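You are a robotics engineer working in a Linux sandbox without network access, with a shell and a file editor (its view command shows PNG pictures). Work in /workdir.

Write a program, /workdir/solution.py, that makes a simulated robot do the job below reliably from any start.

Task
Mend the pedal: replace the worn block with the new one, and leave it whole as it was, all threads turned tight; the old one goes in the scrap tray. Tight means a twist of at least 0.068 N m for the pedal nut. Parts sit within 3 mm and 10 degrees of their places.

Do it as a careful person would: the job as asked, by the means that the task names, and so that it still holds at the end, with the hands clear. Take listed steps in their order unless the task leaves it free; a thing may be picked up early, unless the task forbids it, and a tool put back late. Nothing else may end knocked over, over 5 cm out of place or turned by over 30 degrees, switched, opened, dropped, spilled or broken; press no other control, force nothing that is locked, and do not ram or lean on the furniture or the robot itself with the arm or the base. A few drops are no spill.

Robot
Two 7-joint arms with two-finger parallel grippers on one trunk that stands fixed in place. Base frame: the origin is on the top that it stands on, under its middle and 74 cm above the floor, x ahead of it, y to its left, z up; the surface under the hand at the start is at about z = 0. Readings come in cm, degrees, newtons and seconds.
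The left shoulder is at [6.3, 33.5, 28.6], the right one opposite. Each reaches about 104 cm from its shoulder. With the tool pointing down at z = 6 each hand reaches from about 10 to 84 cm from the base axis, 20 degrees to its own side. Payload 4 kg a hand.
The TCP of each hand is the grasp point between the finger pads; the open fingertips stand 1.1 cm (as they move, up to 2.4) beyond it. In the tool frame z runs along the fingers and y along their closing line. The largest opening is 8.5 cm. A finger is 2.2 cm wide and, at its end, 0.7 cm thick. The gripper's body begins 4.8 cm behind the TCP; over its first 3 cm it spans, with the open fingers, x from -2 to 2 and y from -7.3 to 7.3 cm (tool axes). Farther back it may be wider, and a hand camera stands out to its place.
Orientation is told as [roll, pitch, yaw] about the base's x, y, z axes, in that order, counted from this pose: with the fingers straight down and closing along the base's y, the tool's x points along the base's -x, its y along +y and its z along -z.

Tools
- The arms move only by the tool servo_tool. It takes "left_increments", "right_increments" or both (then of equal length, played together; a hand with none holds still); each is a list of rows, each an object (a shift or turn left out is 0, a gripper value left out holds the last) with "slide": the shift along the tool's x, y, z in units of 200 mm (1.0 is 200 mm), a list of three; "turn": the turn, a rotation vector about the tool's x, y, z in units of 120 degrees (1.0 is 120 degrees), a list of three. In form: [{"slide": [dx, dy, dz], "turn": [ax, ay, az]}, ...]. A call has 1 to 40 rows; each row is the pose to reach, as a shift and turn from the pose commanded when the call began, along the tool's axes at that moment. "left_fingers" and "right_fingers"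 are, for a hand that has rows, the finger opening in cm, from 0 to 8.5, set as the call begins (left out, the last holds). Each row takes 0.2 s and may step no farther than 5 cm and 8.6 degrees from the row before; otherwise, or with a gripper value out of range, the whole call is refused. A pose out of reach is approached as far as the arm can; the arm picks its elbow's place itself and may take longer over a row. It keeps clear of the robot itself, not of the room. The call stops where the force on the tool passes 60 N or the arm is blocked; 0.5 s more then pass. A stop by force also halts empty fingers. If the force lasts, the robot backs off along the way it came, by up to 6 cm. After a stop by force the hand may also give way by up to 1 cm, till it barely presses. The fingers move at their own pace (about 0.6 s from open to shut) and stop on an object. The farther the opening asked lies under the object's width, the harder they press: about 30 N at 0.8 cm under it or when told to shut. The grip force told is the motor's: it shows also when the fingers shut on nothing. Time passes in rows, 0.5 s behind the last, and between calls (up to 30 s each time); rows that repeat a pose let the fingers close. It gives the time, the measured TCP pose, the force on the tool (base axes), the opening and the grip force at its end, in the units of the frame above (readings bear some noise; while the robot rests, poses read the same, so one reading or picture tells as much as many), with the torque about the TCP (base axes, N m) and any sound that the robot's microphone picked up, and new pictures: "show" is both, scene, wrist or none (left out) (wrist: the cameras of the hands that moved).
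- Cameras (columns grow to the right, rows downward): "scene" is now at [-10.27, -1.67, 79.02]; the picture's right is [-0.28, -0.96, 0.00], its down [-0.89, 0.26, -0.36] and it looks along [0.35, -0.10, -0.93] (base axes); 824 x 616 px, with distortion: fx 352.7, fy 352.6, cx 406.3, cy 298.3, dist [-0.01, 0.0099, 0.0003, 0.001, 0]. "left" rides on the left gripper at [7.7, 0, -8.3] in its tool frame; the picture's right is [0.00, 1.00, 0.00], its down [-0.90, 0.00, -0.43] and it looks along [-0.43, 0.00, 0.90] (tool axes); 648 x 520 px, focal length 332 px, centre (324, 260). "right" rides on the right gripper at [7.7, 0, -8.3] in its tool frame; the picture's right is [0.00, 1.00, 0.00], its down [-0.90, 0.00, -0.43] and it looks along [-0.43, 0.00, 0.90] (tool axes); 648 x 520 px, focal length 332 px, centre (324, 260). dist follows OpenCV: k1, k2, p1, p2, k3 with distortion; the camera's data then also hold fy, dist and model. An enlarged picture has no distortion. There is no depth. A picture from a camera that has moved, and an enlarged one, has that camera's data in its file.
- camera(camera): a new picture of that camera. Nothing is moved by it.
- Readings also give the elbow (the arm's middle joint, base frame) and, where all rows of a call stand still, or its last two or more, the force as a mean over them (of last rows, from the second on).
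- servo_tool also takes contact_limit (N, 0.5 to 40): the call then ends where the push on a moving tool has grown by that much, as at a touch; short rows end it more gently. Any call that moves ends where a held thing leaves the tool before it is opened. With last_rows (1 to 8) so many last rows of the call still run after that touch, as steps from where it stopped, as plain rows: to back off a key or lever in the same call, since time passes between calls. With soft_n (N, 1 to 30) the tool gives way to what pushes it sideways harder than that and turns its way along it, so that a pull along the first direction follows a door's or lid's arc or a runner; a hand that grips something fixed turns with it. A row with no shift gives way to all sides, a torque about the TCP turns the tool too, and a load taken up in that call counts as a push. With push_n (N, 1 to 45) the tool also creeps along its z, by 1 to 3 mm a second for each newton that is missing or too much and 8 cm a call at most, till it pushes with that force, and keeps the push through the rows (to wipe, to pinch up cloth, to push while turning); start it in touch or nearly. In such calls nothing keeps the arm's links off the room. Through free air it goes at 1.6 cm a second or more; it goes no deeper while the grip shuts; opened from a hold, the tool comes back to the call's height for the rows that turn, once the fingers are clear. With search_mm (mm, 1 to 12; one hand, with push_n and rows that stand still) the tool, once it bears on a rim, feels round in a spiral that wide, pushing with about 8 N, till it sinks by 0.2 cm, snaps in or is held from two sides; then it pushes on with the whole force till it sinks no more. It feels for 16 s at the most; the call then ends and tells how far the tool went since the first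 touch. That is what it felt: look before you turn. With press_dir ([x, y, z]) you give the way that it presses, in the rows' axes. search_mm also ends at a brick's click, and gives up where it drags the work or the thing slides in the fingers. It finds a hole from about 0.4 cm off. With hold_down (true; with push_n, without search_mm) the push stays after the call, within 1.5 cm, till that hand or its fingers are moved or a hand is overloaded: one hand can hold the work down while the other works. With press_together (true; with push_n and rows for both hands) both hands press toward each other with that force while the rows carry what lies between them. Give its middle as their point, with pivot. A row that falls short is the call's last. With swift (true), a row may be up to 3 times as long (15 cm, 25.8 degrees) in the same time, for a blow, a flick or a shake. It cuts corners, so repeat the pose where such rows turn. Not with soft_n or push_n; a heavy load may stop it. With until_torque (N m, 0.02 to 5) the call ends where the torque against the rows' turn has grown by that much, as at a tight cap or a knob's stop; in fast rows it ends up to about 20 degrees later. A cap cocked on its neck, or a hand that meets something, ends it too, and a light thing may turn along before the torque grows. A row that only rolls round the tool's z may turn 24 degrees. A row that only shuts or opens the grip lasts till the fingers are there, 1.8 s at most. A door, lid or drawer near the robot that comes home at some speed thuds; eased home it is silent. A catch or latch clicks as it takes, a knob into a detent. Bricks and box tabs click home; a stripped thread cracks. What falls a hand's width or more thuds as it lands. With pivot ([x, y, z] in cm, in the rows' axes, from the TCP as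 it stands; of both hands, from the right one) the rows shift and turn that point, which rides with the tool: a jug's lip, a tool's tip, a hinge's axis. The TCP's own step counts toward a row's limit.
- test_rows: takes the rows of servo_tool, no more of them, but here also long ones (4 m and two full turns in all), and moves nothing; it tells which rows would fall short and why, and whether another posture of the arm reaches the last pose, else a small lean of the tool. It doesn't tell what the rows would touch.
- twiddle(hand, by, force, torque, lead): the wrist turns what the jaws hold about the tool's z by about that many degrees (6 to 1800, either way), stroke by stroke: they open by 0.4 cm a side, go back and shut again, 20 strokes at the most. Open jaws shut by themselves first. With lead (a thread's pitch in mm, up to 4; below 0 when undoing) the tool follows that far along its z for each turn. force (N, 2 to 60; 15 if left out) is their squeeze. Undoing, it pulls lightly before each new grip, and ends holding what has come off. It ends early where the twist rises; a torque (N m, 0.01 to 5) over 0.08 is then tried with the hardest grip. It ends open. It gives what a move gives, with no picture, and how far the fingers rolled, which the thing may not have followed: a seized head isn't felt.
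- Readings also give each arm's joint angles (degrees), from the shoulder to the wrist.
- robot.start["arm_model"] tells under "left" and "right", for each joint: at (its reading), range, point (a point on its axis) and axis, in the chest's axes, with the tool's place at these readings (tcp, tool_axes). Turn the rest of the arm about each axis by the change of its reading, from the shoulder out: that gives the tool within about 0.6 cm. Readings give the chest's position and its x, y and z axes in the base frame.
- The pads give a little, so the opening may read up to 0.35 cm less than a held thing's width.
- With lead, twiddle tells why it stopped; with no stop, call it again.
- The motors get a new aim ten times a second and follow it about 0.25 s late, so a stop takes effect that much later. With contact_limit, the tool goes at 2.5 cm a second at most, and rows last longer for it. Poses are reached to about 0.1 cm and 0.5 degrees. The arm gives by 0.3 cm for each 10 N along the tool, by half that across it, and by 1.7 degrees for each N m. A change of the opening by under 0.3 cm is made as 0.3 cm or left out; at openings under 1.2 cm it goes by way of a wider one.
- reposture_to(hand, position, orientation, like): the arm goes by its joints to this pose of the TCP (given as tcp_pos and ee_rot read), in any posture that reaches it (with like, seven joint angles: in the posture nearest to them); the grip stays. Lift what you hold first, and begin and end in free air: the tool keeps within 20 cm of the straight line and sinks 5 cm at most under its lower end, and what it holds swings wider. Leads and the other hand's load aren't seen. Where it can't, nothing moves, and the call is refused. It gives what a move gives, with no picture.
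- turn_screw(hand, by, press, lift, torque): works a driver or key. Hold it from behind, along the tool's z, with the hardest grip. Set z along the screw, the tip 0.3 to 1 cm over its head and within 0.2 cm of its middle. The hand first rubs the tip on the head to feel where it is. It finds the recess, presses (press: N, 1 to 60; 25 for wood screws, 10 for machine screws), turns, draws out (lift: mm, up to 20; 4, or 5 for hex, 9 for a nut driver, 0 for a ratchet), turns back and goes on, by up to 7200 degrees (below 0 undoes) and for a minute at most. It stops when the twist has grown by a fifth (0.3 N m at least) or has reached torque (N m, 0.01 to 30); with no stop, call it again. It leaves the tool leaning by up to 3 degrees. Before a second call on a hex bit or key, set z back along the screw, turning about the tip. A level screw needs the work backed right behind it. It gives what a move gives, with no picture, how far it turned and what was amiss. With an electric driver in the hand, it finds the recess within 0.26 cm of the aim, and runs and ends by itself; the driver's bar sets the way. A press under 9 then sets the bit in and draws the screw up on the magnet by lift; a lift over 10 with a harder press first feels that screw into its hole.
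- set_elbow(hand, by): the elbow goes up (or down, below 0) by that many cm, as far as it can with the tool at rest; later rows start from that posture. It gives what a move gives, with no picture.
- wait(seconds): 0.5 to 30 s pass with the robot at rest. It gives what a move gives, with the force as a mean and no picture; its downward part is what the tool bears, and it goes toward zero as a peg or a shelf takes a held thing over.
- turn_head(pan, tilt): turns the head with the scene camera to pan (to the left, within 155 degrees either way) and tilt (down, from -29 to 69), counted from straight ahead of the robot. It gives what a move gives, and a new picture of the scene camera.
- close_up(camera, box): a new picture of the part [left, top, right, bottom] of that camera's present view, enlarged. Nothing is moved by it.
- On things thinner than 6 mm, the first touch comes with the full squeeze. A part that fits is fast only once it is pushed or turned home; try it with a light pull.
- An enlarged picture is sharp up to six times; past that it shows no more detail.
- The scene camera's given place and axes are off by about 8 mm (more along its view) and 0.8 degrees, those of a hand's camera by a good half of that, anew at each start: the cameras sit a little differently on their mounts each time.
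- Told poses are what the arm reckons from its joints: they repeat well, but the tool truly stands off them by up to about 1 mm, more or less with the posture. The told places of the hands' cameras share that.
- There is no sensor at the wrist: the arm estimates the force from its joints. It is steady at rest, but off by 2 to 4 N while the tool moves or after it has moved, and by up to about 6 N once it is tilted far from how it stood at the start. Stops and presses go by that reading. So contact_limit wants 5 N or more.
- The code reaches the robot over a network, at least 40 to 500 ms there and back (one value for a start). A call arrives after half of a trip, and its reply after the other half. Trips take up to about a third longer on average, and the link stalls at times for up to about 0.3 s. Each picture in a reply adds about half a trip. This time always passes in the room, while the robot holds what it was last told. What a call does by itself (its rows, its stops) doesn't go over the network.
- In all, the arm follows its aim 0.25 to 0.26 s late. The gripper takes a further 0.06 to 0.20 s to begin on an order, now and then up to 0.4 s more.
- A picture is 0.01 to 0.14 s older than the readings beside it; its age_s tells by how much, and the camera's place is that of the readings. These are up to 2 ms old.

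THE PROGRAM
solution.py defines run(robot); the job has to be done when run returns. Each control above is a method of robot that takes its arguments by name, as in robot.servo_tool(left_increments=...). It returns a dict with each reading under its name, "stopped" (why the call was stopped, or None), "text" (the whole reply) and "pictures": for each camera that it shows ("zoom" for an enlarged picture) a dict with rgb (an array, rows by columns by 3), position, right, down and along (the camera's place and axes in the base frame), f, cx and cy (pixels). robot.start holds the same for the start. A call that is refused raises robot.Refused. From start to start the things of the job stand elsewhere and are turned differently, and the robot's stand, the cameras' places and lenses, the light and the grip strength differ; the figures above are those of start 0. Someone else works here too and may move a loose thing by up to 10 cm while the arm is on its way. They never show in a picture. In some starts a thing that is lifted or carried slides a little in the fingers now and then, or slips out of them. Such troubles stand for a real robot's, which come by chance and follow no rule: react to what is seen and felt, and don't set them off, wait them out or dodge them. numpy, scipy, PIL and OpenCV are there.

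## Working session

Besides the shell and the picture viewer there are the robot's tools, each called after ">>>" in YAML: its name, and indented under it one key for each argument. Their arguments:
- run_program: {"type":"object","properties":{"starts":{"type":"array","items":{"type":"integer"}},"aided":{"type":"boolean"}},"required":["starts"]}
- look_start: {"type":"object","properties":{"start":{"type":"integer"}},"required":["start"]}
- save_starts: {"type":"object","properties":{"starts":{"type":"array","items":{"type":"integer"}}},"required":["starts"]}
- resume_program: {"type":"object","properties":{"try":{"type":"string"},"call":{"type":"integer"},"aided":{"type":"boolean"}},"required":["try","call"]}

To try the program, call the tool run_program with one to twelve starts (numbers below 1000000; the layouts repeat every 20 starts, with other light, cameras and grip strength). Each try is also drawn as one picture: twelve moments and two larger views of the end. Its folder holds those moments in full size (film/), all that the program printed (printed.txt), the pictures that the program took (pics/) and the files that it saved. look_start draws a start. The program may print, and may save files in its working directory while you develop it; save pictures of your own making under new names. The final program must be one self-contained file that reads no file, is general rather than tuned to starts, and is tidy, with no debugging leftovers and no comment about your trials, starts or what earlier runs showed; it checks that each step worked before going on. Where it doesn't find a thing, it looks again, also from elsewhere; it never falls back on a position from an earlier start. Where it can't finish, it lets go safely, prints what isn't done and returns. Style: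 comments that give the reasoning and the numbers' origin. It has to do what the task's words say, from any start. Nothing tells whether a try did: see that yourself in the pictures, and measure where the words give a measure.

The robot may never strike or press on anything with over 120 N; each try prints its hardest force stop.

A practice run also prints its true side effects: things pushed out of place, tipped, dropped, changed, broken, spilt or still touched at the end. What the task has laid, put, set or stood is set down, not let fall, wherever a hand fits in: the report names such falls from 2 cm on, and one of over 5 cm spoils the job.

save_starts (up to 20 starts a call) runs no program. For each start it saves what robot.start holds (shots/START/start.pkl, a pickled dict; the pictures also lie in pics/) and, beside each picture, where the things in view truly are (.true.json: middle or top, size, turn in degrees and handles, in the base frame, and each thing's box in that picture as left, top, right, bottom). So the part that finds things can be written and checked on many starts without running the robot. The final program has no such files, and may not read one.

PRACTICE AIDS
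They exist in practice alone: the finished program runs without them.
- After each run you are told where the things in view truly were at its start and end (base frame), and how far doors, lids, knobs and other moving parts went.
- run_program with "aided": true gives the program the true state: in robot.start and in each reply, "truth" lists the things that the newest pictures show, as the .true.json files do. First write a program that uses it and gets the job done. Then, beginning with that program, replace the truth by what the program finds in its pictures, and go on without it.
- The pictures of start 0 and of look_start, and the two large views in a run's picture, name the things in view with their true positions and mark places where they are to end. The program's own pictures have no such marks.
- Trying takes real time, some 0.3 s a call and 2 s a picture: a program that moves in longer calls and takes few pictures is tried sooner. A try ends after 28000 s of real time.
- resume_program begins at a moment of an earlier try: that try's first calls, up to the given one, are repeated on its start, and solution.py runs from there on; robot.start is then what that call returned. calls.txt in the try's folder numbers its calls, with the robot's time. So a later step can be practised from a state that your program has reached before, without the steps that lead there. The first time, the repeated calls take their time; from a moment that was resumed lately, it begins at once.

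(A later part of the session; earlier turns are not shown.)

```bash
cd /workdir; cat src/a_geometry.py src/b_vision.py
```

```text
"""Mend the pedal with the right hand: cap, nuts and end plate off, blocks swapped, all back on.

Every place comes from the cameras: the outline of a part's known shape is fitted to the edges
in a picture.  Heights are then settled by touch.  Lengths are in cm and angles in degrees.
"""
from collections import namedtuple
from contextlib import suppress
from dataclasses import dataclass, replace
from functools import cache
from itertools import product
from operator import attrgetter, itemgetter

import cv2
import numpy as np
from scipy.spatial import ConvexHull, cKDTree
from scipy.spatial.transform import Rotation


class Failed(Exception):
    """A step did not work."""


class Dropped(Failed):
    """The held part has left the fingers."""


# ------------------------------------------------------------------------------- poses and shapes

def turn(axis, degrees):
    return Rotation.from_euler(axis, degrees, degrees=True).as_matrix()


def pose(place=(0, 0, 0), axes=np.eye(3)):
    T = np.eye(4)
    T[:3, :3], T[:3, 3] = axes, place
    return T


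def put(T, points):
    return np.asarray(points, float) @ T[:3, :3].T + T[:3, 3]


def nudged(T, change, axes=np.eye(3)):
    """T shifted by change[:3] and turned about its own origin by change[3:], along these axes."""
    spin = Rotation.from_rotvec(axes @ change[3:], degrees=True).as_matrix()
    return pose(T[:3, 3] + axes @ change[:3], spin @ T[:3, :3])


def heading(vector):
    return np.degrees(np.arctan2(vector[1], vector[0]))


def nearest(angle, to, period):
    """The angle that equals this one up to whole periods and lies nearest to another."""
    return angle + period * np.round((to - angle) / period)


def lathe(profile, x=0.0, y=0.0, sides=36):
    """Points of an upright round body, from its (radius, height) pairs."""
    angles = np.arange(sides) * 2 * np.pi / sides
    return np.array([(x + r * np.cos(a), y + r * np.sin(a), z) for r, z in profile for a in angles])


def box(xs, ys, zs):
    return np.array(list(product(xs, ys, zs)), float)


def slab(x, y, profile):
    """A body with rounded upright edges: a lathed profile at each of the corners (±x, ±y)."""
    return np.vstack([lathe(profile, a, b, 12) for a in (-x, x) for b in (-y, y)])


# The parts' measures, taken from close pictures of them.  Each has its origin in the middle of
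# its foot; the pedal and its end plate are long in y.
ROD_Y = 3.3             # the rods stand this far from the axle
BASE_TOP = 2.8          # heights on the pedal: the top of its base,
BLOCK_SEAT = 4.7        # the blocks' feet,
PLATE_SEAT = 12.3       # the underside of the end plate,
PLATE_TOP = 12.6        # its top, which bears the nuts and the cap,
ROD_TOP = 13.3          # the ends of the rods and of the axle,
PEDAL_TOP = 14.0        # and the top of the cap
BOARD_TOP = 0.9         # over the table
TRAY_FLOOR = 0.4
PITCH = 0.1             # M6

# An outline is the rim of a convex set of points as the camera sees it.  Inside it the picture
# has the named colour (None: any colour that differs from the outside); the bodies in "behind"
# belong to the same thing and may hide it.  A hole shows only from the side that it faces (±z).
Outline = namedtuple('Outline', 'points colour samples behind facing', defaults=((), 0))


@dataclass(eq=False)
class Kind:
    body: np.ndarray
    outlines: list
    colour: str         # what gives it away in a whole picture
    width: float        # across the jaws
    height: float
    period: int         # the turn after which it looks the same
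    grip: float = 0     # how far over its foot the fingertips hold it
    falls: tuple = ()   # the angles at which it comes to rest when it is tipped over
    leans: range = ()   # and those at which something else may prop it up
    spins: tuple = (0,)     # how it may be turned about its own axis then
    slack: float = 0.03     # how far its true outline may lie off this one


CAP_BODY = lathe([(1.3, 0), (1.3, 1.0), (1.16, 1.23), (0.6, 1.36), (0.1, 1.4)])
CAP = Kind(CAP_BODY, [Outline(CAP_BODY, 'red', 60), Outline(lathe([(1.02, 0)]), None, 30, facing=-1)],
           'red', 2.6, 1.4, 5, 0.15, (90, 180), range(15, 180, 15))

NUT_BODY = np.vstack([lathe([(0.577, 0), (0.577, 0.5)], sides=6),
                      lathe([(0.46 * np.cos(e), 0.67 + 0.46 * np.sin(e))
                             for e in np.radians(range(0, 91, 15))], sides=24)])
NUT = Kind(NUT_BODY, [Outline(NUT_BODY, 'brass', 48)], 'brass', 1.0, 1.13, 60, 0, (90,), range(20, 180, 20))

# The plate is gripped across its middle, so here it lies with its length along the tool's x.
# It is so thin that the fingertips reach past it where they can.
PLATE_BODY = np.vstack([lathe([(1.3, 0), (1.3, 0.3)], x) for x in (-ROD_Y, ROD_Y)]
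                       + [box([0], (-1.7, 1.7), (0, 0.3))])
PLATE = Kind(PLATE_BODY, [Outline(PLATE_BODY, None, 110), Outline(lathe([(1.03, 0.3)]), None, 30)]
             + [Outline(lathe([(0.33, 0.3)], x), None, 12) for x in (-ROD_Y, ROD_Y)],
             'odd', 3.4, 0.3, 180, -0.5, (), range(10, 90, 10), (0, 90))

BORES = [Outline(lathe([(0.33, z)]), None, 14, facing=way) for z, way in ((0, -1), (7.6, 1))]
BLOCK_BODY = np.vstack([slab(1.025, 1.025, [(0.1, 0), (0.1, 7.6)]),                 # the core and its tread
                        box((-1.2, 1.2), (-0.85, 0.85), (0.25, 7.35)), box((-0.85, 0.85), (-1.2, 1.2), (0.25, 7.35))])
BLOCK = Kind(BLOCK_BODY, [Outline(BLOCK_BODY, 'rubber', 110), *BORES], 'rubber', 2.3, 7.6, 90, 5.6, (90,),
             range(20, 90, 10), (0, 30, 60), 0.05)
WORN_BODY = slab(1, 1, [(0.1, 0), (0.1, 7.6)])
WORN = replace(BLOCK, body=WORN_BODY, outlines=[Outline(WORN_BODY, 'grey', 110), *BORES], colour='faded')

TRAY_BODY = slab(4.82, 4.38, [(0.9, 0), (1.1, 2.8)])
TRAY = Kind(TRAY_BODY, [Outline(TRAY_BODY, 'green', 100)], 'green', 11.0, 2.8, 180, slack=0.1)
TRAY_INSIDE = 5.5, 5.0

BOARD_HALF = 10, 23.5
BOARD_BODY = box((-10, 10), (-23.5, 23.5), (-BOARD_TOP, 0))
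BOARD = Kind(BOARD_BODY, [Outline(BOARD_BODY, None, 200)], 'wood', 20, BOARD_TOP, 180)

# The leaflet is an A3 sheet that leans back by 20 degrees.  Only its foot is in the pictures.
LEAFLET_FACE = put(pose(axes=turn('y', 20)), box([0], np.linspace(-21, 21, 29), np.arange(0, 29)))
LEAFLET = Kind(LEAFLET_FACE, [Outline(LEAFLET_FACE[LEAFLET_FACE[:, 2] < 8], 'pale', 200)], 'pale', 42, 26.5, 360)

BASE_BODY = slab(3.8, 4.8, [(0.2 * np.cos(e), 1.4 + np.sign(e) * 1.2 + 0.2 * np.sin(e))
                            for e in np.radians((-60, -30, -1, 1, 30, 60, 90))])
BASE_SIDES = ([box([x], (-5, 5), (0, BASE_TOP)) for x in (-4, 4)]
              + [box((-4, 4), [y], (0, BASE_TOP)) for y in (-5, 5)])
FRAME_BODY = slab(0.4, ROD_Y, [(1.3, 4.2), (1.3, PEDAL_TOP)])
# With a block off, the frame is the lower plate, a bare rod (here at +y), and the axle with the other block.
OPEN_FRAME = [slab(0.4, ROD_Y, [(1.3, 4.2), (1.3, BLOCK_SEAT)]), lathe([(0.3, 4.2), (0.3, ROD_TOP)], 0, ROD_Y),
              np.vstack([FRAME_BODY[FRAME_BODY[:, 1] < 0], lathe([(1.1, 4.2), (1.1, ROD_TOP)])])]
POSTS = np.vstack([lathe([(r, ROD_TOP)], 0, y) for r, y in ((0.3, -ROD_Y), (1.0, 0), (0.3, ROD_Y))])
PEDAL = Kind(np.vstack([BASE_BODY, FRAME_BODY]), [Outline(BASE_BODY, 'blue', 140, [FRAME_BODY])],
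             'blue', 8.0, PEDAL_TOP, 180)

# While the pedal is whole, the cap and the plate give marks 10 cm nearer to the camera than the
# base.  Marks at two depths tell a camera that is shifted from one that is turned.
SEATED_CAP = Outline(CAP_BODY + (0, 0, PLATE_TOP), 'red', 60)
SEATED_PLATE = Outline(put(pose((0, 0, PLATE_SEAT), turn('z', 90)), PLATE_BODY), None, 100,
                       [SEATED_CAP.points] + [NUT_BODY + (0, y, PLATE_TOP) for y in (-ROD_Y, ROD_Y)])
CAPPED_PEDAL = replace(PEDAL, outlines=PEDAL.outlines + [SEATED_CAP], colour='red')


def laid_across(block):
    """A block that lies along the jaws' closing line, as a kind of its own."""
    body = put(pose((0, block.height / 2, -block.body[:, 1].min()), turn('x', 90)), block.body)
    return Kind(body, [block.outlines[0]._replace(points=body)], block.colour, block.height, block.width, 180,
                slack=block.slack)


def resting(kind, place, yaw, tipped=0, spin=0):
    """The pose of a part that lies on the ground with its middle over a place."""
    if kind is NUT and tipped:
        spin = 30                               # it lies on a flat, not on a corner
    axes = turn('z', yaw) @ turn('y', -tipped) @ turn('z', spin)
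    middle = axes[:, 2] * kind.height / 2
    return pose(np.array(place) - (middle[0], middle[1], (kind.body @ axes[2]).min()), axes)


def ground_under(kind, T):
    """The place on the ground under a part's middle."""
    return np.append(put(T, (0, 0, kind.height / 2))[:2], put(T, kind.body)[:, 2].min())


def within(T, half, points):
    """Whether points lie over a rectangle with these half sides round T."""
    return np.all(abs(put(np.linalg.inv(T), points)[..., :2]) < half, axis=-1)


def on_end(T):
    return abs(T[2, 2]) > 0.85

# ----------------------------------------------------------------------------------------- vision

def ramp(x, none, full):
    return np.clip((x - none) / (full - none), 0, 1).astype(np.float32)


def sample(image, pixels, outside=None):
    pixels = pixels.astype(np.float32)
    border = cv2.BORDER_REPLICATE if outside is None else cv2.BORDER_CONSTANT
    return cv2.remap(image, pixels[..., 0], pixels[..., 1], cv2.INTER_LINEAR,
                     borderMode=border, borderValue=outside or 0)


class View:
    """A picture with its camera, its colour classes and the pixels that are hidden in it."""

    WOOD = np.array([0.24, 0.35])       # log(R/G) and log(G/B) of the board in neutral light

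    def __init__(self, picture, mount=np.zeros(6), cast=np.zeros(2)):
        self.rgb = picture['rgb'].astype(np.float32)
        self.told = pose(picture['position'],
                         np.column_stack([picture[axis] for axis in ('right', 'down', 'along')]))
        self.f, self.centre = picture['f'], np.array([picture['cx'], picture['cy']]) - 0.5
        self.remount(mount)
        self.hidden = np.zeros(self.rgb.shape[:2], np.float32)
        self.paint(cast)

    def remount(self, mount):
        self.camera = nudged(self.told, mount, self.told[:3, :3])

    def paint(self, cast):
        """Ratios of the channels hardly change with shade or exposure; the 8 calms dark pixels."""
        self.log = np.log(cv2.GaussianBlur(self.rgb, (0, 0), 0.8) + 8)
        rg = self.log[..., 0] - self.log[..., 1] - cast[0]
        gb = self.log[..., 1] - self.log[..., 2] - cast[1]
        self.light = self.log.mean(2)
        warm = ramp(rg + gb, 0.1, 0.35)
        level = np.median(self.light[warm > 0.5]) if warm.mean() > 0.05 else np.median(self.light)
        green = ramp(rg, 0, -0.25) * ramp(gb, 0, 0.2)
        self.colours = {
            'wood': warm * ramp(rg, 0.55, 0.4) * ramp(gb, 0.8, 0.6),
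            'pale': ramp(self.light - level, -0.8, 0.2),
            'green': green,
            'blue': ramp(rg + gb, 0.55, 0.2) * (1 - green),     # its sides mirror the wood a little
            'red': ramp(rg - 0.5 * np.maximum(gb, 0), 0.2, 0.5),
            'brass': ramp(gb, 0.45, 0.75) * ramp(rg, -0.2, 0) * ramp(rg, 0.75, 0.55),
            'rubber': ramp(abs(rg) + abs(gb), 0.42, 0.2) * ramp(self.light - level, -0.1, -0.5),
            'grey': ramp(abs(rg) + abs(gb), 0.56, 0.44) * ramp(rg + gb, -0.2, -0.05)}
        # Steel mirrors any colour, and faded rubber is as grey as the table: both differ from what is round them.
        around = np.log(cv2.medianBlur(self.rgb.astype(np.uint8), 71).astype(np.float32) + 8)
        change = self.log - around
        self.colours['odd'] = ramp(abs(change[..., 0] - change[..., 2]) + 0.3 * abs(change.mean(2)), 0.1, 0.35)
        self.colours['faded'] = self.colours['grey'] * self.colours['odd']

    def project(self, points):
        q = (points - self.camera[:3, 3]) @ self.camera[:3, :3]
        return q[..., :2] / np.maximum(q[..., 2:], 0.5) * self.f + self.centre

    def at_height(self, pixel, z):
        ray = self.camera[:3, :3] @ np.append((pixel - self.centre) / self.f, 1)
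        return self.camera[:3, 3] + ray * (z - self.camera[2, 3]) / ray[2]

    def pixels_per_cm(self, point):
        return self.f / ((point - self.camera[:3, 3]) @ self.camera[:3, 2])

    def cover(self, bodies):
        mask = np.zeros(self.rgb.shape[:2], np.uint8)
        for body in bodies:
            cv2.fillConvexPoly(mask, cv2.convexHull(self.project(body).round().astype(np.int32)), 1)
        return cv2.dilate(mask, np.ones((7, 7), np.uint8)).astype(np.float32)

    def share(self, colour, body):
        """How much of what is seen of a body has this colour."""
        seen = self.cover([body]) * (1 - self.hidden)
        return (seen * self.colours[colour]).sum() / (seen.sum() + 1)

    def contrast(self, colour, inner, outer):
        """How much two sets of pixels look like the inside and the outside of a part (up to 1)."""
        if colour not in (None, 'grey'):
            return sample(self.colours[colour], inner) - sample(self.colours[colour], outer)
        step = np.minimum(2 * np.linalg.norm(sample(self.log, inner) - sample(self.log, outer), axis=-1), 1)
        if colour:      # against the grey table only the step is left
            return (sample(self.colours[colour], inner) - 0.5 * sample(self.colours[colour], outer)) * (0.3 + 0.7 * step)
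        return step

    def rim(self, outline, T):
        """Evenly spread points of an outline, in the part's frame, with their outward normals."""
        pixels = self.project(put(T, outline.points))
        a = cv2.convexHull(pixels.astype(np.float32), returnPoints=False).ravel()
        b = np.roll(a, -1)
        sides = pixels[b] - pixels[a]
        lengths = np.linalg.norm(sides, axis=1) + 1e-9
        ends = np.cumsum(lengths)
        along = (np.arange(outline.samples) + 0.5) * ends[-1] / outline.samples
        k = np.searchsorted(ends, along)
        share = ((ends[k] - along) / lengths[k])[:, None]
        points = outline.points[a[k]] * share + outline.points[b[k]] * (1 - share)
        normals = sides[k, ::-1] * (1, -1) / lengths[k, None]
        beyond = put(np.linalg.inv(T), self.camera[:3, 3])[2] - outline.points[0, 2]
        keep = np.full(len(k), not outline.facing or outline.facing * beyond > 4)
        if outline.behind:
            mask = self.cover([put(T, body) for body in outline.behind])
            keep = sample(mask, self.project(put(T, points))[None])[0] < 0.5
        return points[keep], normals[keep]

    def edges(self, kind, T, reach):
        """For each visible rim point: the nearby edge in the picture, and whether there is one."""
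        found = []
        for outline in kind.outlines:
            points, normals = self.rim(outline, T)
            if not len(points):
                continue
            pixels = self.project(put(T, points))
            steps = np.arange(-reach, reach + 0.5)
            line = pixels[:, None] + steps[:, None] * normals[:, None]
            strength = np.mean([self.contrast(outline.colour, line - d * normals[:, None],
                                              line + d * normals[:, None]) for d in (1, 2, 3, 4)], 0)
            best = np.argmax(strength - 0.15 * abs(steps) / reach, 1)
            # The colour class picks the edge; the steepest change of the raw picture places it.
            fine = steps[best, None] + np.arange(-3, 3.1, 0.5)
            line = pixels[:, None] + fine[..., None] * normals[:, None]
            tangent = normals[:, None, ::-1] * (1, -1)
            profile = sum(sample(self.rgb, line + d * tangent) for d in (-1.5, -0.5, 0.5, 1.5))
            slope = ((profile[:, 2:] - profile[:, :-2]) ** 2).sum(2)
            weight = np.maximum(slope - 0.4 * slope.max(1, keepdims=True), 0) + 1e-6
            offset = (weight * fine[:, 1:-1]).sum(1) / weight.sum(1)
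            seen = sample(self.hidden, pixels[None], outside=1)[0] < 0.5
            strong = strength[np.arange(len(best)), best] > 0.25
            found.append(np.column_stack([points, normals, (pixels * normals).sum(1) + offset,
                                          strong])[seen])
        return np.vstack(found) if found else np.zeros((0, 7))

    def misses(self, edges, T):
        """Distances in pixels from the rim points to their edges."""
        return (self.project(put(T, edges[:, :3])) * edges[:, 3:5]).sum(1) - edges[:, 5]


def sweep(view, kind, poses, span, axes=np.eye(3)):
    """The pose, among these and their shifts within ±span, whose outline shows most contrast."""
    span, scale = np.array(span, float), view.pixels_per_cm(poses[0][:3, 3])
    step = max(span.max() / 10, 2.5 / scale)
    while True:
        shifts = box(*[np.arange(-(s // step), s // step + 1) * step for s in span]) @ axes.T
        gap = max(2.0, 0.8 * step * scale)
        results = []
        for T in poses:
            total, count = np.zeros(len(shifts)), np.zeros(len(shifts))
            for outline in kind.outlines:
                points, normals = view.rim(outline, T)
                if len(points):
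                    pixels = view.project(put(T, points) + shifts[:, None])
                    seen = 1 - sample(view.hidden, pixels, outside=1)
                    contrast = view.contrast(outline.colour, pixels - gap * normals, pixels + gap * normals)
                    total += (contrast * seen).sum(1)
                    count += seen.sum(1)
            scores = total / (count + 30)       # a few lucky points must not beat a whole rim
            results.append((scores.max(), pose(shifts[scores.argmax()]) @ T))
        results.sort(key=lambda result: -result[0])
        if step * scale < 4:
            return results[0][1]
        poses = [T for _, T in results[:4]]
        span, step = np.minimum(span, 1.5 * step), step / 3


def solve(misses, count, tolerance):
    """Robust least squares; the unknowns are in units of their prior spread."""
    x = np.zeros(count)
    for _ in range(5):
        r = misses(x)
        J = np.column_stack([(misses(x + e) - r) / 1e-3 for e in 1e-3 * np.eye(count)])
        # Neighbouring edge points err alike, so each counts as good to 2 pixels only.
        w = 1 / (1 + (r / tolerance) ** 2) / 2 ** 2
        x -= np.linalg.solve(J.T @ (w[:, None] * J) + np.eye(count), J.T @ (w * r) + x)
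    return x


# quality: the share of the visible rim that lies on edges; seen: the visible share of the rim.
Fit = namedtuple('Fit', 'pose quality seen')


def fit(views, kind, start, spread, axes=np.eye(3), prior=None):
    """Moves a part till its outlines lie on the edges; spread limits its six ways to move."""
    spread, T = np.array(spread, float), start
    prior = start if prior is None else prior
    for reach in (8, 4, 3):
        edges = [view.edges(kind, T, reach) for view in views]
        strong = [e[e[:, 6] > 0] for e in edges]
        base = T if reach == 8 else prior

        def misses(x):
            moved = nudged(base, x * spread, axes)
            return np.concatenate([view.misses(e, moved) for view, e in zip(views, strong)])

        T = nudged(base, solve(misses, 6, reach / 3) * spread, axes)
    hits = sum(((abs(view.misses(e, T)) < max(1.2, kind.slack * view.pixels_per_cm(T[:3, 3])))).sum()
               for view, e in zip(views, strong))
    visible = sum(len(e) for e in edges)
    result = Fit(T, hits / max(visible, 20), visible / len(views) / sum(o.samples for o in kind.outlines))
    DEV.fit(views, kind, result)  #dev
    return result


def blobs(view, colour, radius, most):
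    """The pixels where a colour gathers over about that radius, the strongest first."""
    heat = cv2.GaussianBlur(view.colours[colour] * (1 - view.hidden), (0, 0), 0.6 * radius)
    size = 2 * int(2 * radius) + 1
    rows, columns = np.nonzero((heat >= cv2.dilate(heat, np.ones((size, size)))) & (heat > 0.25))
    found = []
    for k in np.argsort(-heat[rows, columns]):
        pixel = np.array([columns[k], rows[k]], float)
        if len(found) < most and all(np.linalg.norm(pixel - other) > 2 * radius for other in found):
            found.append(pixel)
    return found
```

```bash
cd /workdir; cat src/c_hand.py; sed -n 1,230p src/d_job.py
```

```text
# --------------------------------------------------------------------------------------- the hand

DOWN = np.diag([-1.0, 1.0, -1.0])
SHOULDER = np.array([6.3, -33.5, 28.6])
LEFT_SHOULDER = SHOULDER * (1, -1, 1)
LEFT_ROOM = 18          # nearer than this to the left shoulder, the right hand would meet the left arm
WRIST = 31.0            # from the TCP back to where the wrist's axes meet (arm_model)
UPPER_ARM, FOREARM = 42.1, 31.4
WIDEST = 8.5            # the fingers' opening
TOUCH = 5               # N; the least that the force estimate of a moving arm can tell


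def tool_pose(state):
    """A state is x, y, z, yaw and a tilt about the closing line, which always stays level."""
    return pose(state[:3], turn('z', state[3]) @ DOWN @ turn('y', state[4]))


def middle_yaw(place):
    """The yaw that puts the last joint in the middle of its range, while the elbow is up."""
    return heading(place[:2] - SHOULDER[:2]) - 180


def tool_state(T, about):
    yaw = nearest(heading(T[:3, 1]) - 90, about, 360)
    return np.array([*T[:3, 3], yaw, np.degrees(np.arctan2(T[2, 0], -T[2, 2]))])


def wrist_distance(state):
    return np.linalg.norm(put(tool_pose(state), (0, 0, -WRIST)) - SHOULDER)


def in_reach(state, leeway=0):
    """The elbow's range lets the wrist be 24.3 to 73.5 from the shoulder; some is kept in hand."""
    wrist = put(tool_pose(state), (0, 0, -WRIST))
    return 25.5 - leeway < wrist_distance(state) < 72.5 + leeway and abs(state[3] - middle_yaw(wrist)) < 155


def headroom(state, wanted):
    """How much of a wanted rise the arm can make; far out it cannot reach high."""
    while wanted > 0 and wrist_distance(state + (0, 0, wanted, 0, 0)) > 72.5:
        wanted -= 0.5
    return max(wanted, 0)


def tip(opening):
    """How far the fingertips stand beyond the TCP: they swing on links 5.7 long."""
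    return np.sqrt(5.715 ** 2 - (opening / 2 - 0.5) ** 2) - 3.29


def finger_boxes(opening):
    """Pads, links and palm, as ranges along the tool's axes."""
    half, end = opening / 2, tip(opening)
    boxes = [((-2, 2), (-7.4, 7.4), (-7, -4.6))]
    for side in (-1, 1):
        boxes.append(((-1.1, 1.1), sorted((side * half, side * (half + 1.4))), (end - 4, end)))
        boxes.append(((-2, 2), sorted((side * half, side * (half + 3.1))), (-6, end - 3.7)))
    return boxes


# The camera with its counterweight, the gripper's body and the wrist.
HOUSING_BOXES = [((-5.6, 9.8), (-1.8, 1.8), (-13, -7.8)), ((-3.8, 3.8), (-3.8, 3.8), (-13, -8)),
                 ((-5, 8), (-5, 5), (-31, -13))]


def hand_corners(opening):
    return np.vstack([box(*ranges) for ranges in finger_boxes(opening) + HOUSING_BOXES])


def clearance(state, openings, points):
    """The least distance from these points to the hand, at any of these openings; below 0 inside it."""
    local = put(np.linalg.inv(tool_pose(state)), points)
    boxes = np.array(sum(map(finger_boxes, openings), HOUSING_BOXES), float)[:, None]
    gaps = np.maximum(boxes[..., 0] - local, local - boxes[..., 1])
    return np.sqrt((np.maximum(gaps, 0) ** 2).sum(2).min(initial=100)) or gaps.max(2).min()


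class Hand:
    """One arm: its latest readings and the ways to move it."""

    def __init__(self, robot, side):
        self.robot, self.side = robot, side
        self.holding = False                    # whether a loose part should be in the fingers
        self.heard = ''                         # the sounds since this was last emptied
        self.read(robot.start)

    def read(self, reply):
        self.reply, side = reply, self.side
        self.place = np.array(reply[side + '_tcp_pos'], float)
        self.pose = pose(self.place, turn('xyz', reply[side + '_ee_rot']) @ DOWN)
        # Yaw is counted through whole turns; the last joint tells which turn it is in.
        self.joints = reply[side + '_joint angles']
        self.state = tool_state(self.pose, middle_yaw(self.place) + self.joints[6])
        self.yaw, self.tilt = self.state[3:]
        self.width = reply[side + '_gripper_width']
        self.force = np.array(reply.get(side + '_mean force', reply[side + '_wrist_force']), float)
        self.twist = reply[side + '_ft_torque'][2]  #dev
        self.heard += ''.join(line for line in reply['text'].splitlines() if line.startswith('heard'))
        DEV.reply(reply)  #dev

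    def down(self):
        """Straight down, in the tool's axes."""
        return [float(v) for v in -self.pose[2, :3]]

    def increments(self, rows):
        """(shift, turn) rows in the tool's axes, in the robot's units."""
        return {self.side + '_increments': [
            {'slide': [float(v) / 20 for v in shift], 'turn': [float(v) / 120 for v in spin]}
            for shift, spin in rows]}

    def play(self, rows, fingers=None, **options):
        """Tells whether the call was stopped."""
        if fingers is not None:
            options[self.side + '_fingers'] = float(min(fingers, WIDEST))
        DEV.before(self, rows, options)  #dev
        self.read(self.robot.servo_tool(**self.increments(rows), **options))
        stop = self.reply['stopped'] or ''
        if stop and 'as much as was asked' not in stop: print('   STOP', stop)  #dev
        if 'heard' in self.reply['text']: print('   HEARD', [l for l in self.reply['text'].split('\n') if 'heard' in l])  #dev
        if self.holding and ('left the tool' in stop or self.width < 0.2):
            raise Dropped('a part slipped out of the fingers')
        return bool(stop)

    def path(self, states, pace, swing):
        """Straight lines through these states, in steps of at most pace cm and swing degrees."""
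        path = [self.state]
        for state in states:
            change = state - path[-1]
            count = max(np.linalg.norm(change[:3]) / pace, np.linalg.norm(change[3:]) / swing, 1)
            path += list(np.linspace(path[-1], state, int(np.ceil(count)) + 1)[1:])
        return path

    def rows_for(self, path):
        rows, spin = [], np.zeros(3)
        for state in path:
            T = np.linalg.inv(self.pose) @ tool_pose(state)
            short = Rotation.from_matrix(T[:3, :3]).as_rotvec(degrees=True)
            long = short * (1 - 360 / max(np.linalg.norm(short), 1))    # the same turn, the other way
            spin = long if np.linalg.norm(long - spin) < np.linalg.norm(short - spin) - 90 else short
            rows.append((T[:3, 3], spin))
        return rows

    def can_follow(self, states):
        """Asks the robot, which also knows where its own body is in the way."""
        text = self.robot.test_rows(**self.increments(self.rows_for(self.path(states, 20, 40)[1:])))['text']
        if 'every row is in reach' not in text: print('   unreachable', np.round(states[-1], 1), text[28:150])  #dev
        return 'every row is in reach' in text

    def follow(self, states, pace=3.0, fingers=None, **options):
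        """Goes through these states, by pace cm a row; tells whether it was stopped."""
        path = self.path(states, pace, 7.5)
        # The arm takes up a new aim only once it is 0.1 cm off, and solves big steps roughly:
        # a last row of about 0.4 cm brings it home best.
        last = path[-1] - path[-2]
        size = max(np.linalg.norm(last[:3]) / 0.4, np.linalg.norm(last[3:]) / 2)
        if size > 2:
            path.insert(-1, path[-1] - last / size)
        return any(self.play(self.rows_for(path[first:first + 40]), fingers, **options)
                   for first in range(1, len(path), 40))

    def move(self, *states, **options):
        """Like follow, but the hand has to get there.  An arm that was bent by a load falls short once."""
        for way in (states, states[-1:]):
            if self.follow(way, **options):
                break
            miss = self.state - states[-1]
            if np.linalg.norm(miss[:3]) < 0.6 and np.linalg.norm(miss[3:]) < 3:
                return
            DEV.say('SHORT of %s' % np.round(states[-1], 1)); print([l for l in self.reply['text'].split('\n') if not l.startswith(('left_', 'right_', 'chest', 'head', 'clock'))])  #dev
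        raise Failed('the arm did not get where it was sent')

    def rise(self, by, **options):
        self.move(self.state + (0, 0, by, 0, 0), **options)

    def feel(self, z, pace=0.12, limit=TOUCH, over=None):
        """Goes straight up or down to a height, or till something is felt; tells whether it was.

        The stop comes 0.25 s late: at 0.12 cm a row that adds 0.15 cm, or 5 N.  The force
        estimate alone can stray by as much, so only a second stop in the same place counts."""
        state, before = np.array(self.state if over is None else over), np.inf
        state[2] = z
        while self.follow([state], pace if before == np.inf else min(pace, 0.2), contact_limit=limit):
            if abs(self.place[2] - before) < 0.12:
                return True
            if before != np.inf: print('   STOPPED AGAIN %.2f after %.2f' % (self.place[2], before))  #dev
            before = self.place[2]
        if before != np.inf: print('   FALSE STOP at %.2f, on to %.2f' % (before, self.place[2]))  #dev
        return False

    def grip(self, opening):
        self.play([((0, 0, 0), (0, 0, 0))] * 2, opening)

    def roll(self, by, rise=0.0, fingers=None, pace=15, **options):
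        """Turns about the fingers' axis (counter-clockwise from above) from the commanded pose.

        That pose, unlike the measured one, isn't bent by what the fingers hold, so the axis
        stays put from stroke to stroke.  The fingers move first, in two rows that stand still."""
        shares = list(np.linspace(0, 1, int(np.ceil(abs(by) / pace)) + 1)[1:])
        shares = [0, 0] * (fingers is not None) + shares[:-1] + [1 - min(0.5, 2 / abs(by)), 1]
        return self.play([((0, 0, -rise * s), (0, 0, -by * s)) for s in shares], fingers, **options)

    def rest(self):
        self.read(self.robot.wait(seconds=0.5))

    def raise_elbow(self):
        """Rolling the tool lets the elbow wander; high up it is clear of everything."""
        line = put(self.pose, (0, 0, -WRIST)) - SHOULDER
        length = np.linalg.norm(line)
        along = (length ** 2 + UPPER_ARM ** 2 - FOREARM ** 2) / (2 * length)
        out = np.sqrt(max(UPPER_ARM ** 2 - along ** 2, 0))
        top = SHOULDER[2] + (along * line[2] + out * np.linalg.norm(line[:2])) / length
        lack = top - self.reply[self.side + '_elbow'][2]
        if lack > 5:
            self.read(self.robot.set_elbow(hand=self.side, by=float(lack)))
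            DEV.say('elbow raised by %.1f' % lack)  #dev

    def untangle(self):
        """Turns the shoulder to face the hand; with its back to it, the first joint runs out."""
        bearing = middle_yaw(self.place) + 180
        if abs(self.joints[0] - bearing) > 80:
            # On its way the hand may sink by 5 cm; from 42 cm it still clears the leaflet.
            self.rise(max(42 - self.place[2], 0.5))
            like = [bearing, 15, 0, 80, 0, 85, np.clip(self.yaw - middle_yaw(self.place), -170, 170)]
            with suppress(self.robot.Refused):      # it can be tried again from the next place
                self.read(self.robot.reposture_to(hand=self.side, position=self.place.tolist(),
                                                  orientation=self.reply[self.side + '_ee_rot'],
                                                  like=[float(angle) for angle in like]))
            DEV.say('untangled %s' % self.joints)  #dev

# ---------------------------------------------------------------------------------------- the job

BY_ENDS = ' by its ends'
KINDS = {'cap': CAP, 'first nut': NUT, 'second nut': NUT, 'end plate': PLATE,
         'worn block': WORN, 'new block': BLOCK, 'tray': TRAY,
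         'worn block' + BY_ENDS: laid_across(WORN), 'new block' + BY_ENDS: laid_across(BLOCK)}
BLOCKS = 'worn block', 'new block'
SMALL = CAP, NUT        # the jaws can take these any way round
GOOD_FIT = 0.55         # true fits have most of their rim on edges, false ones under half
NUT_OPENING = 1.7       # clears the nut's corners (1.15), while the fingers clear the axle
PRISED = 1.09           # the opening once the jaws have slid 11 degrees off a nut's flats
TWISTS = 0.1, 0.085     # N m; 0.068 are asked for, and a weak grip may slip at the first
STROKE = 180            # a multiple of 60, so that the next grip meets flats again
LEAD = PITCH * STROKE / 360
TILTS = -30, 59         # with the fingertips on the ground, the housing still clears it by 1.5 cm


def outline_of(points):
    """Points every 0.5 cm round a body's footprint."""
    ring = cv2.convexHull(points[:, :2].astype(np.float32))[:, 0]
    ring = cv2.approxPolyDP(ring, 0.05, True)[:, 0]
    return np.vstack([np.linspace(a, b, int(np.linalg.norm(b - a) / 0.5) + 1, endpoint=False)
                      for a, b in zip(ring, np.roll(ring, -1, 0))])


def walls(points):
    """Points on upright walls round a body, as high as its top."""
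    return np.array([(x, y, z) for x, y in outline_of(points) for z in np.arange(points[:, 2].max(), -1, -0.8)])


def outside(body, points):
    """About how far points lie outside a body's footprint; below 0 inside it."""
    sides = ConvexHull(body[:, :2]).equations
    return (points[..., :2] @ sides[:, :2].T + sides[:, 2]).max(-1)


def turned(T, angles, axis=(0, 0, 1)):
    return [nudged(T, np.concatenate([np.zeros(3), angle * np.array(axis)])) for angle in angles]


def all_yaws(kind, place, tipped):
    if tipped % 180:
        return [resting(kind, place, yaw, tipped) for yaw in range(0, 360, 10)]
    return [resting(kind, place, yaw, tipped) for yaw in range(0, kind.period, 10)]


def tipping(kind, T):
    """Which of its ways to lie a part is nearest to."""
    angle = np.degrees(np.arccos(np.clip(T[2, 2], -1, 1)))
    return min((0, *kind.falls), key=lambda way: abs(way - angle))


def opening_for(kind):
    return min(kind.width + 1.6, WIDEST)


def squared_yaw(kind, T, yaw):
    """The nearest yaw at which the jaws meet a part's sides squarely."""
    if on_end(T) or kind is PLATE:
        return nearest(heading(T[:3, 0]), yaw, kind.period)
    return nearest(heading(T[:3, 2]), yaw, 180)


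def grasp(kind, T, yaw, tilt=0, shift=0, lower=0):
    """The state that grips a part at T near this yaw, and the part's pose once the jaws square it.
    The part comes to lie `shift` off the middle of the pads, and is held `lower` than usual."""
    if kind not in SMALL or abs(squared_yaw(kind, T, yaw) - yaw) < 15:
        yaw = squared_yaw(kind, T, yaw)
    tipped = np.degrees(np.arctan2(-turn('z', yaw)[:, 0] @ T[:3, 2], T[2, 2]))
    if abs(abs(tipped) - tipping(kind, T)) < 8:
        tipped = tipping(kind, T) * (np.sign(tipped) if kind in SMALL else 1)   # a block's two ends are alike
    ground = ground_under(kind, T)
    T = resting(kind, ground, yaw, tipped)
    state = np.array([0, 0, 0, yaw, tilt], float)
    core = put(T, (0, 0, kind.grip + 0.3 - lower))
    state[:3] = core - put(tool_pose(state), (shift, 0, tip(kind.width)))
    tips = put(tool_pose(state), box((-1.1, 1.1), [0], [tip(kind.width)]))
    # The fingertips go to the ground, but only just past the middle of a part that is propped up.
    propped = not on_end(T) and core[2] - ground[2] > 1.6
    state[2] += (core[2] - 0.6 if propped else ground[2] + kind.grip * on_end(T)) - tips[:, 2].min()
    return state, T


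def upright_tilt(in_hand):
    """The hand's tilt at which a part with this pose in its frame stands upright."""
    return nearest(np.degrees(np.arctan2(in_hand[0, 2], -in_hand[2, 2])), 45, 360)


def putting(kind, in_hand):
    """The hand's tilt for putting a part down as nearly upright as can be, and how it then lies.
    Cap and nut tip over only beyond 45 degrees, so from 35 they right themselves."""
    upright = upright_tilt(in_hand)
    if kind in SMALL and abs(upright) < 20:
        return 0, 0
    for way in (0, 90, -90):
        slack = 35 if kind in SMALL and way == 0 else 10
        if TILTS[0] - slack < upright - way < TILTS[1] + slack and (way or kind is not WORN or upright < 40):
            return np.clip(upright - way, *TILTS), abs(way)
    return 0, 180


class Job:

    def __init__(self, robot):
        self.robot = robot
        self.hand = Hand(robot, 'right')
        self.lens = View(robot.start['pictures']['right'])  # for aiming enlarged pictures
        self.lens_on_tool = np.linalg.inv(self.hand.pose) @ self.lens.told
        self.mount, self.cast = np.zeros(6), np.zeros(2)    # the camera's errors of pose and colour
        self.pedal = self.board = self.leaflet = None       # their poses
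        self.seats = {}                                     # name -> y and height of its foot on the pedal
        self.seated = set()                                 # the names of the parts that are on it
        self.lying = {}                                     # name -> pose, of the loose things
        self.held, self.in_hand = None, None                # a name, and its pose in the tool's frame
        self.square = False                                 # whether it is held well enough to be fitted
        self.marks = np.zeros((0, 2))                       # where else the wood is not bare
        self.fallen = set()                                 # the names of the parts that have slipped out
        self.used = []                                      # name, place and yaw of each putting down
        self.to_do = ([(self.strip, name) for name in ('cap', 'first nut', 'second nut', 'end plate')]
                      + [(self.scrap, 'worn block')]
                      + [(self.refit, name) for name in ('new block', 'end plate', 'first nut', 'second nut', 'cap')])
        DEV.job = self  #dev

    # ------------------------------------------------------------------------------------ looking

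    def look(self, points=None, hide=()):
        """A picture from the hand, enlarged to show these points; the fingers are masked."""
        hand = self.hand
        if points is None:
            picture = DEV.got(self.robot.camera(camera='right'))['pictures']['right']  #dev
            picture = self.robot.camera(camera='right')['pictures']['right']  #final
        else:
            self.lens.told = hand.pose @ self.lens_on_tool
            self.lens.remount(self.mount)
            size = np.array(self.lens.rgb.shape[1::-1])
            pixels = np.clip(self.lens.project(points), 0, size)
            low, high = pixels.min(0) - 10, pixels.max(0) + 10
            half = size / 2 / np.clip((size / (high - low)).min(), 1, 6)
            middle = np.clip((low + high) / 2, half, size - half)
            corners = [int(round(v)) for v in (*(middle - half), *(middle + half))]
            picture = DEV.got(self.robot.close_up(camera='right', box=corners))['pictures']['zoom']  #dev
            picture = self.robot.close_up(camera='right', box=corners)['pictures']['zoom']  #final
        view = View(picture, self.mount, self.cast)
        fingers = [put(hand.pose, box(*ranges)) for ranges in finger_boxes(hand.width)]
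        view.hidden = view.cover(fingers + list(hide))
        DEV.keep(picture)  #dev
        return view

    def on_pedal(self, y, z):
        return put(self.pedal, (0, y, z))

    def on_top(self, level):
        return level > self.pedal[2, 3] + PLATE_SEAT - 2

    def grounded(self, places):
        """These places at the height of the table, the board or the tray's floor."""
        places = np.array(places, float)
        places[..., 2] = self.board[2, 3] - BOARD_TOP * ~within(self.board, BOARD_HALF, places)
        if 'tray' in self.lying:
            tray = self.lying['tray']
            places[..., 2] = np.where(within(tray, TRAY_INSIDE, places), tray[2, 3] + TRAY_FLOOR, places[..., 2])
        return places

    def pedal_bodies(self):
        """The base first, then the frame."""
        frame = [FRAME_BODY]
        if not self.seated & set(BLOCKS):
            frame = [body * (1, np.sign(self.seats['worn block'][0]), 1) for body in OPEN_FRAME]
        return [put(self.pedal, body) for body in (BASE_BODY, *frame)]

    def loose_bodies(self, *but):
        return [put(T, KINDS[name].body) for name, T in self.lying.items() if name not in but]

    def load(self):
        return [put(self.hand.pose @ self.in_hand, KINDS[self.held].body)] if self.held else []

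    def seated_nuts(self):
        return [NUT_BODY + self.on_pedal(*self.seats[name]) for name in self.seated if KINDS[name] is NUT]

    def look_alikes(self, name, level=0):
        """What may hide a thing at this height or be taken for it."""
        bodies = self.load() + self.loose_bodies(name, 'tray')
        if KINDS[name] in SMALL:                # red and brass stand out even on the pedal
            return bodies + self.seated_nuts()
        if self.on_top(level):
            return bodies
        # A part may lie on the base, whose sides are as dark and as long as a block.
        return bodies + self.pedal_bodies()[1:] + [put(self.pedal, side) for side in BASE_SIDES]

    def find_pedal(self, view):
        """The best fits for a red cap over a blue base that stands on wood, the best first."""
        radius, fits = 1.3 * view.f / (view.camera[2, 3] - PEDAL_TOP), []
        for pixel in blobs(view, 'red', radius, 12):
            x, y, _ = view.at_height(pixel, BOARD_TOP + PEDAL_TOP - 0.5)
            if 5 < x < 70 and abs(y) < 60:
                poses = turned(pose((x, y, BOARD_TOP)), range(-90, 90, 10))
                start = sweep(view, CAPPED_PEDAL, poses, (1, 1, 0))
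                fits.append(fit([view], CAPPED_PEDAL, start, (1, 1, 1, 1, 1, 10)))
        best = max(fits, key=lambda result: result.quality, default=None)
        if best and best.quality > 0.65:
            self.pedal = pose((*best.pose[:2, 3], BOARD_TOP), turn('z', nearest(heading(best.pose[:3, 0]), 0, 180)))
            return True
        return False

    def spot_pedal(self):
        """Finds the pedal to 2 cm with the head."""
        if not self.find_pedal(View(self.robot.start['pictures']['scene'])) and not any(
                self.find_pedal(View(self.robot.turn_head(pan=pan, tilt=tilt)['pictures']['scene']))
                for pan, tilt in ((0, 68), (30, 55), (-30, 55), (0, 40))):
            raise Failed('no pedal is to be seen')

    def park_left_hand(self):
        """Out to the left, and so high that its upper arm leans away from the board."""
        left = Hand(self.robot, 'left')
        goal = np.array([26, max(self.pedal[1, 3] + 48, 46), 50, *left.state[3:]])
        left.follow([goal])
        print('   left parked', left.place, left.joints, left.reply['left_elbow'])  #dev
        if np.linalg.norm(left.place - goal[:3]) > 3:
            left.read(self.robot.reposture_to(hand='left', position=goal[:3].tolist(), orientation=[0, 0, 0]))
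        self.hand.read(left.reply)

    def overview(self, offset=(0, 0), yaw=0):
        """A whole picture from 40 cm over the board, the camera right above the pedal."""
        state = np.array([*(self.pedal[:2, 3] + offset + 6 * turn('z', yaw)[:2, 0]), 33, yaw, 0])
        for _ in range(20):
            if in_reach(state) and np.linalg.norm(state[:2] - LEFT_SHOULDER[:2]) > 20:
                break
            state[:2] += 0.1 * ((30, 0) - state[:2])
        self.travel(state, fingers=None if self.held else WIDEST)
```

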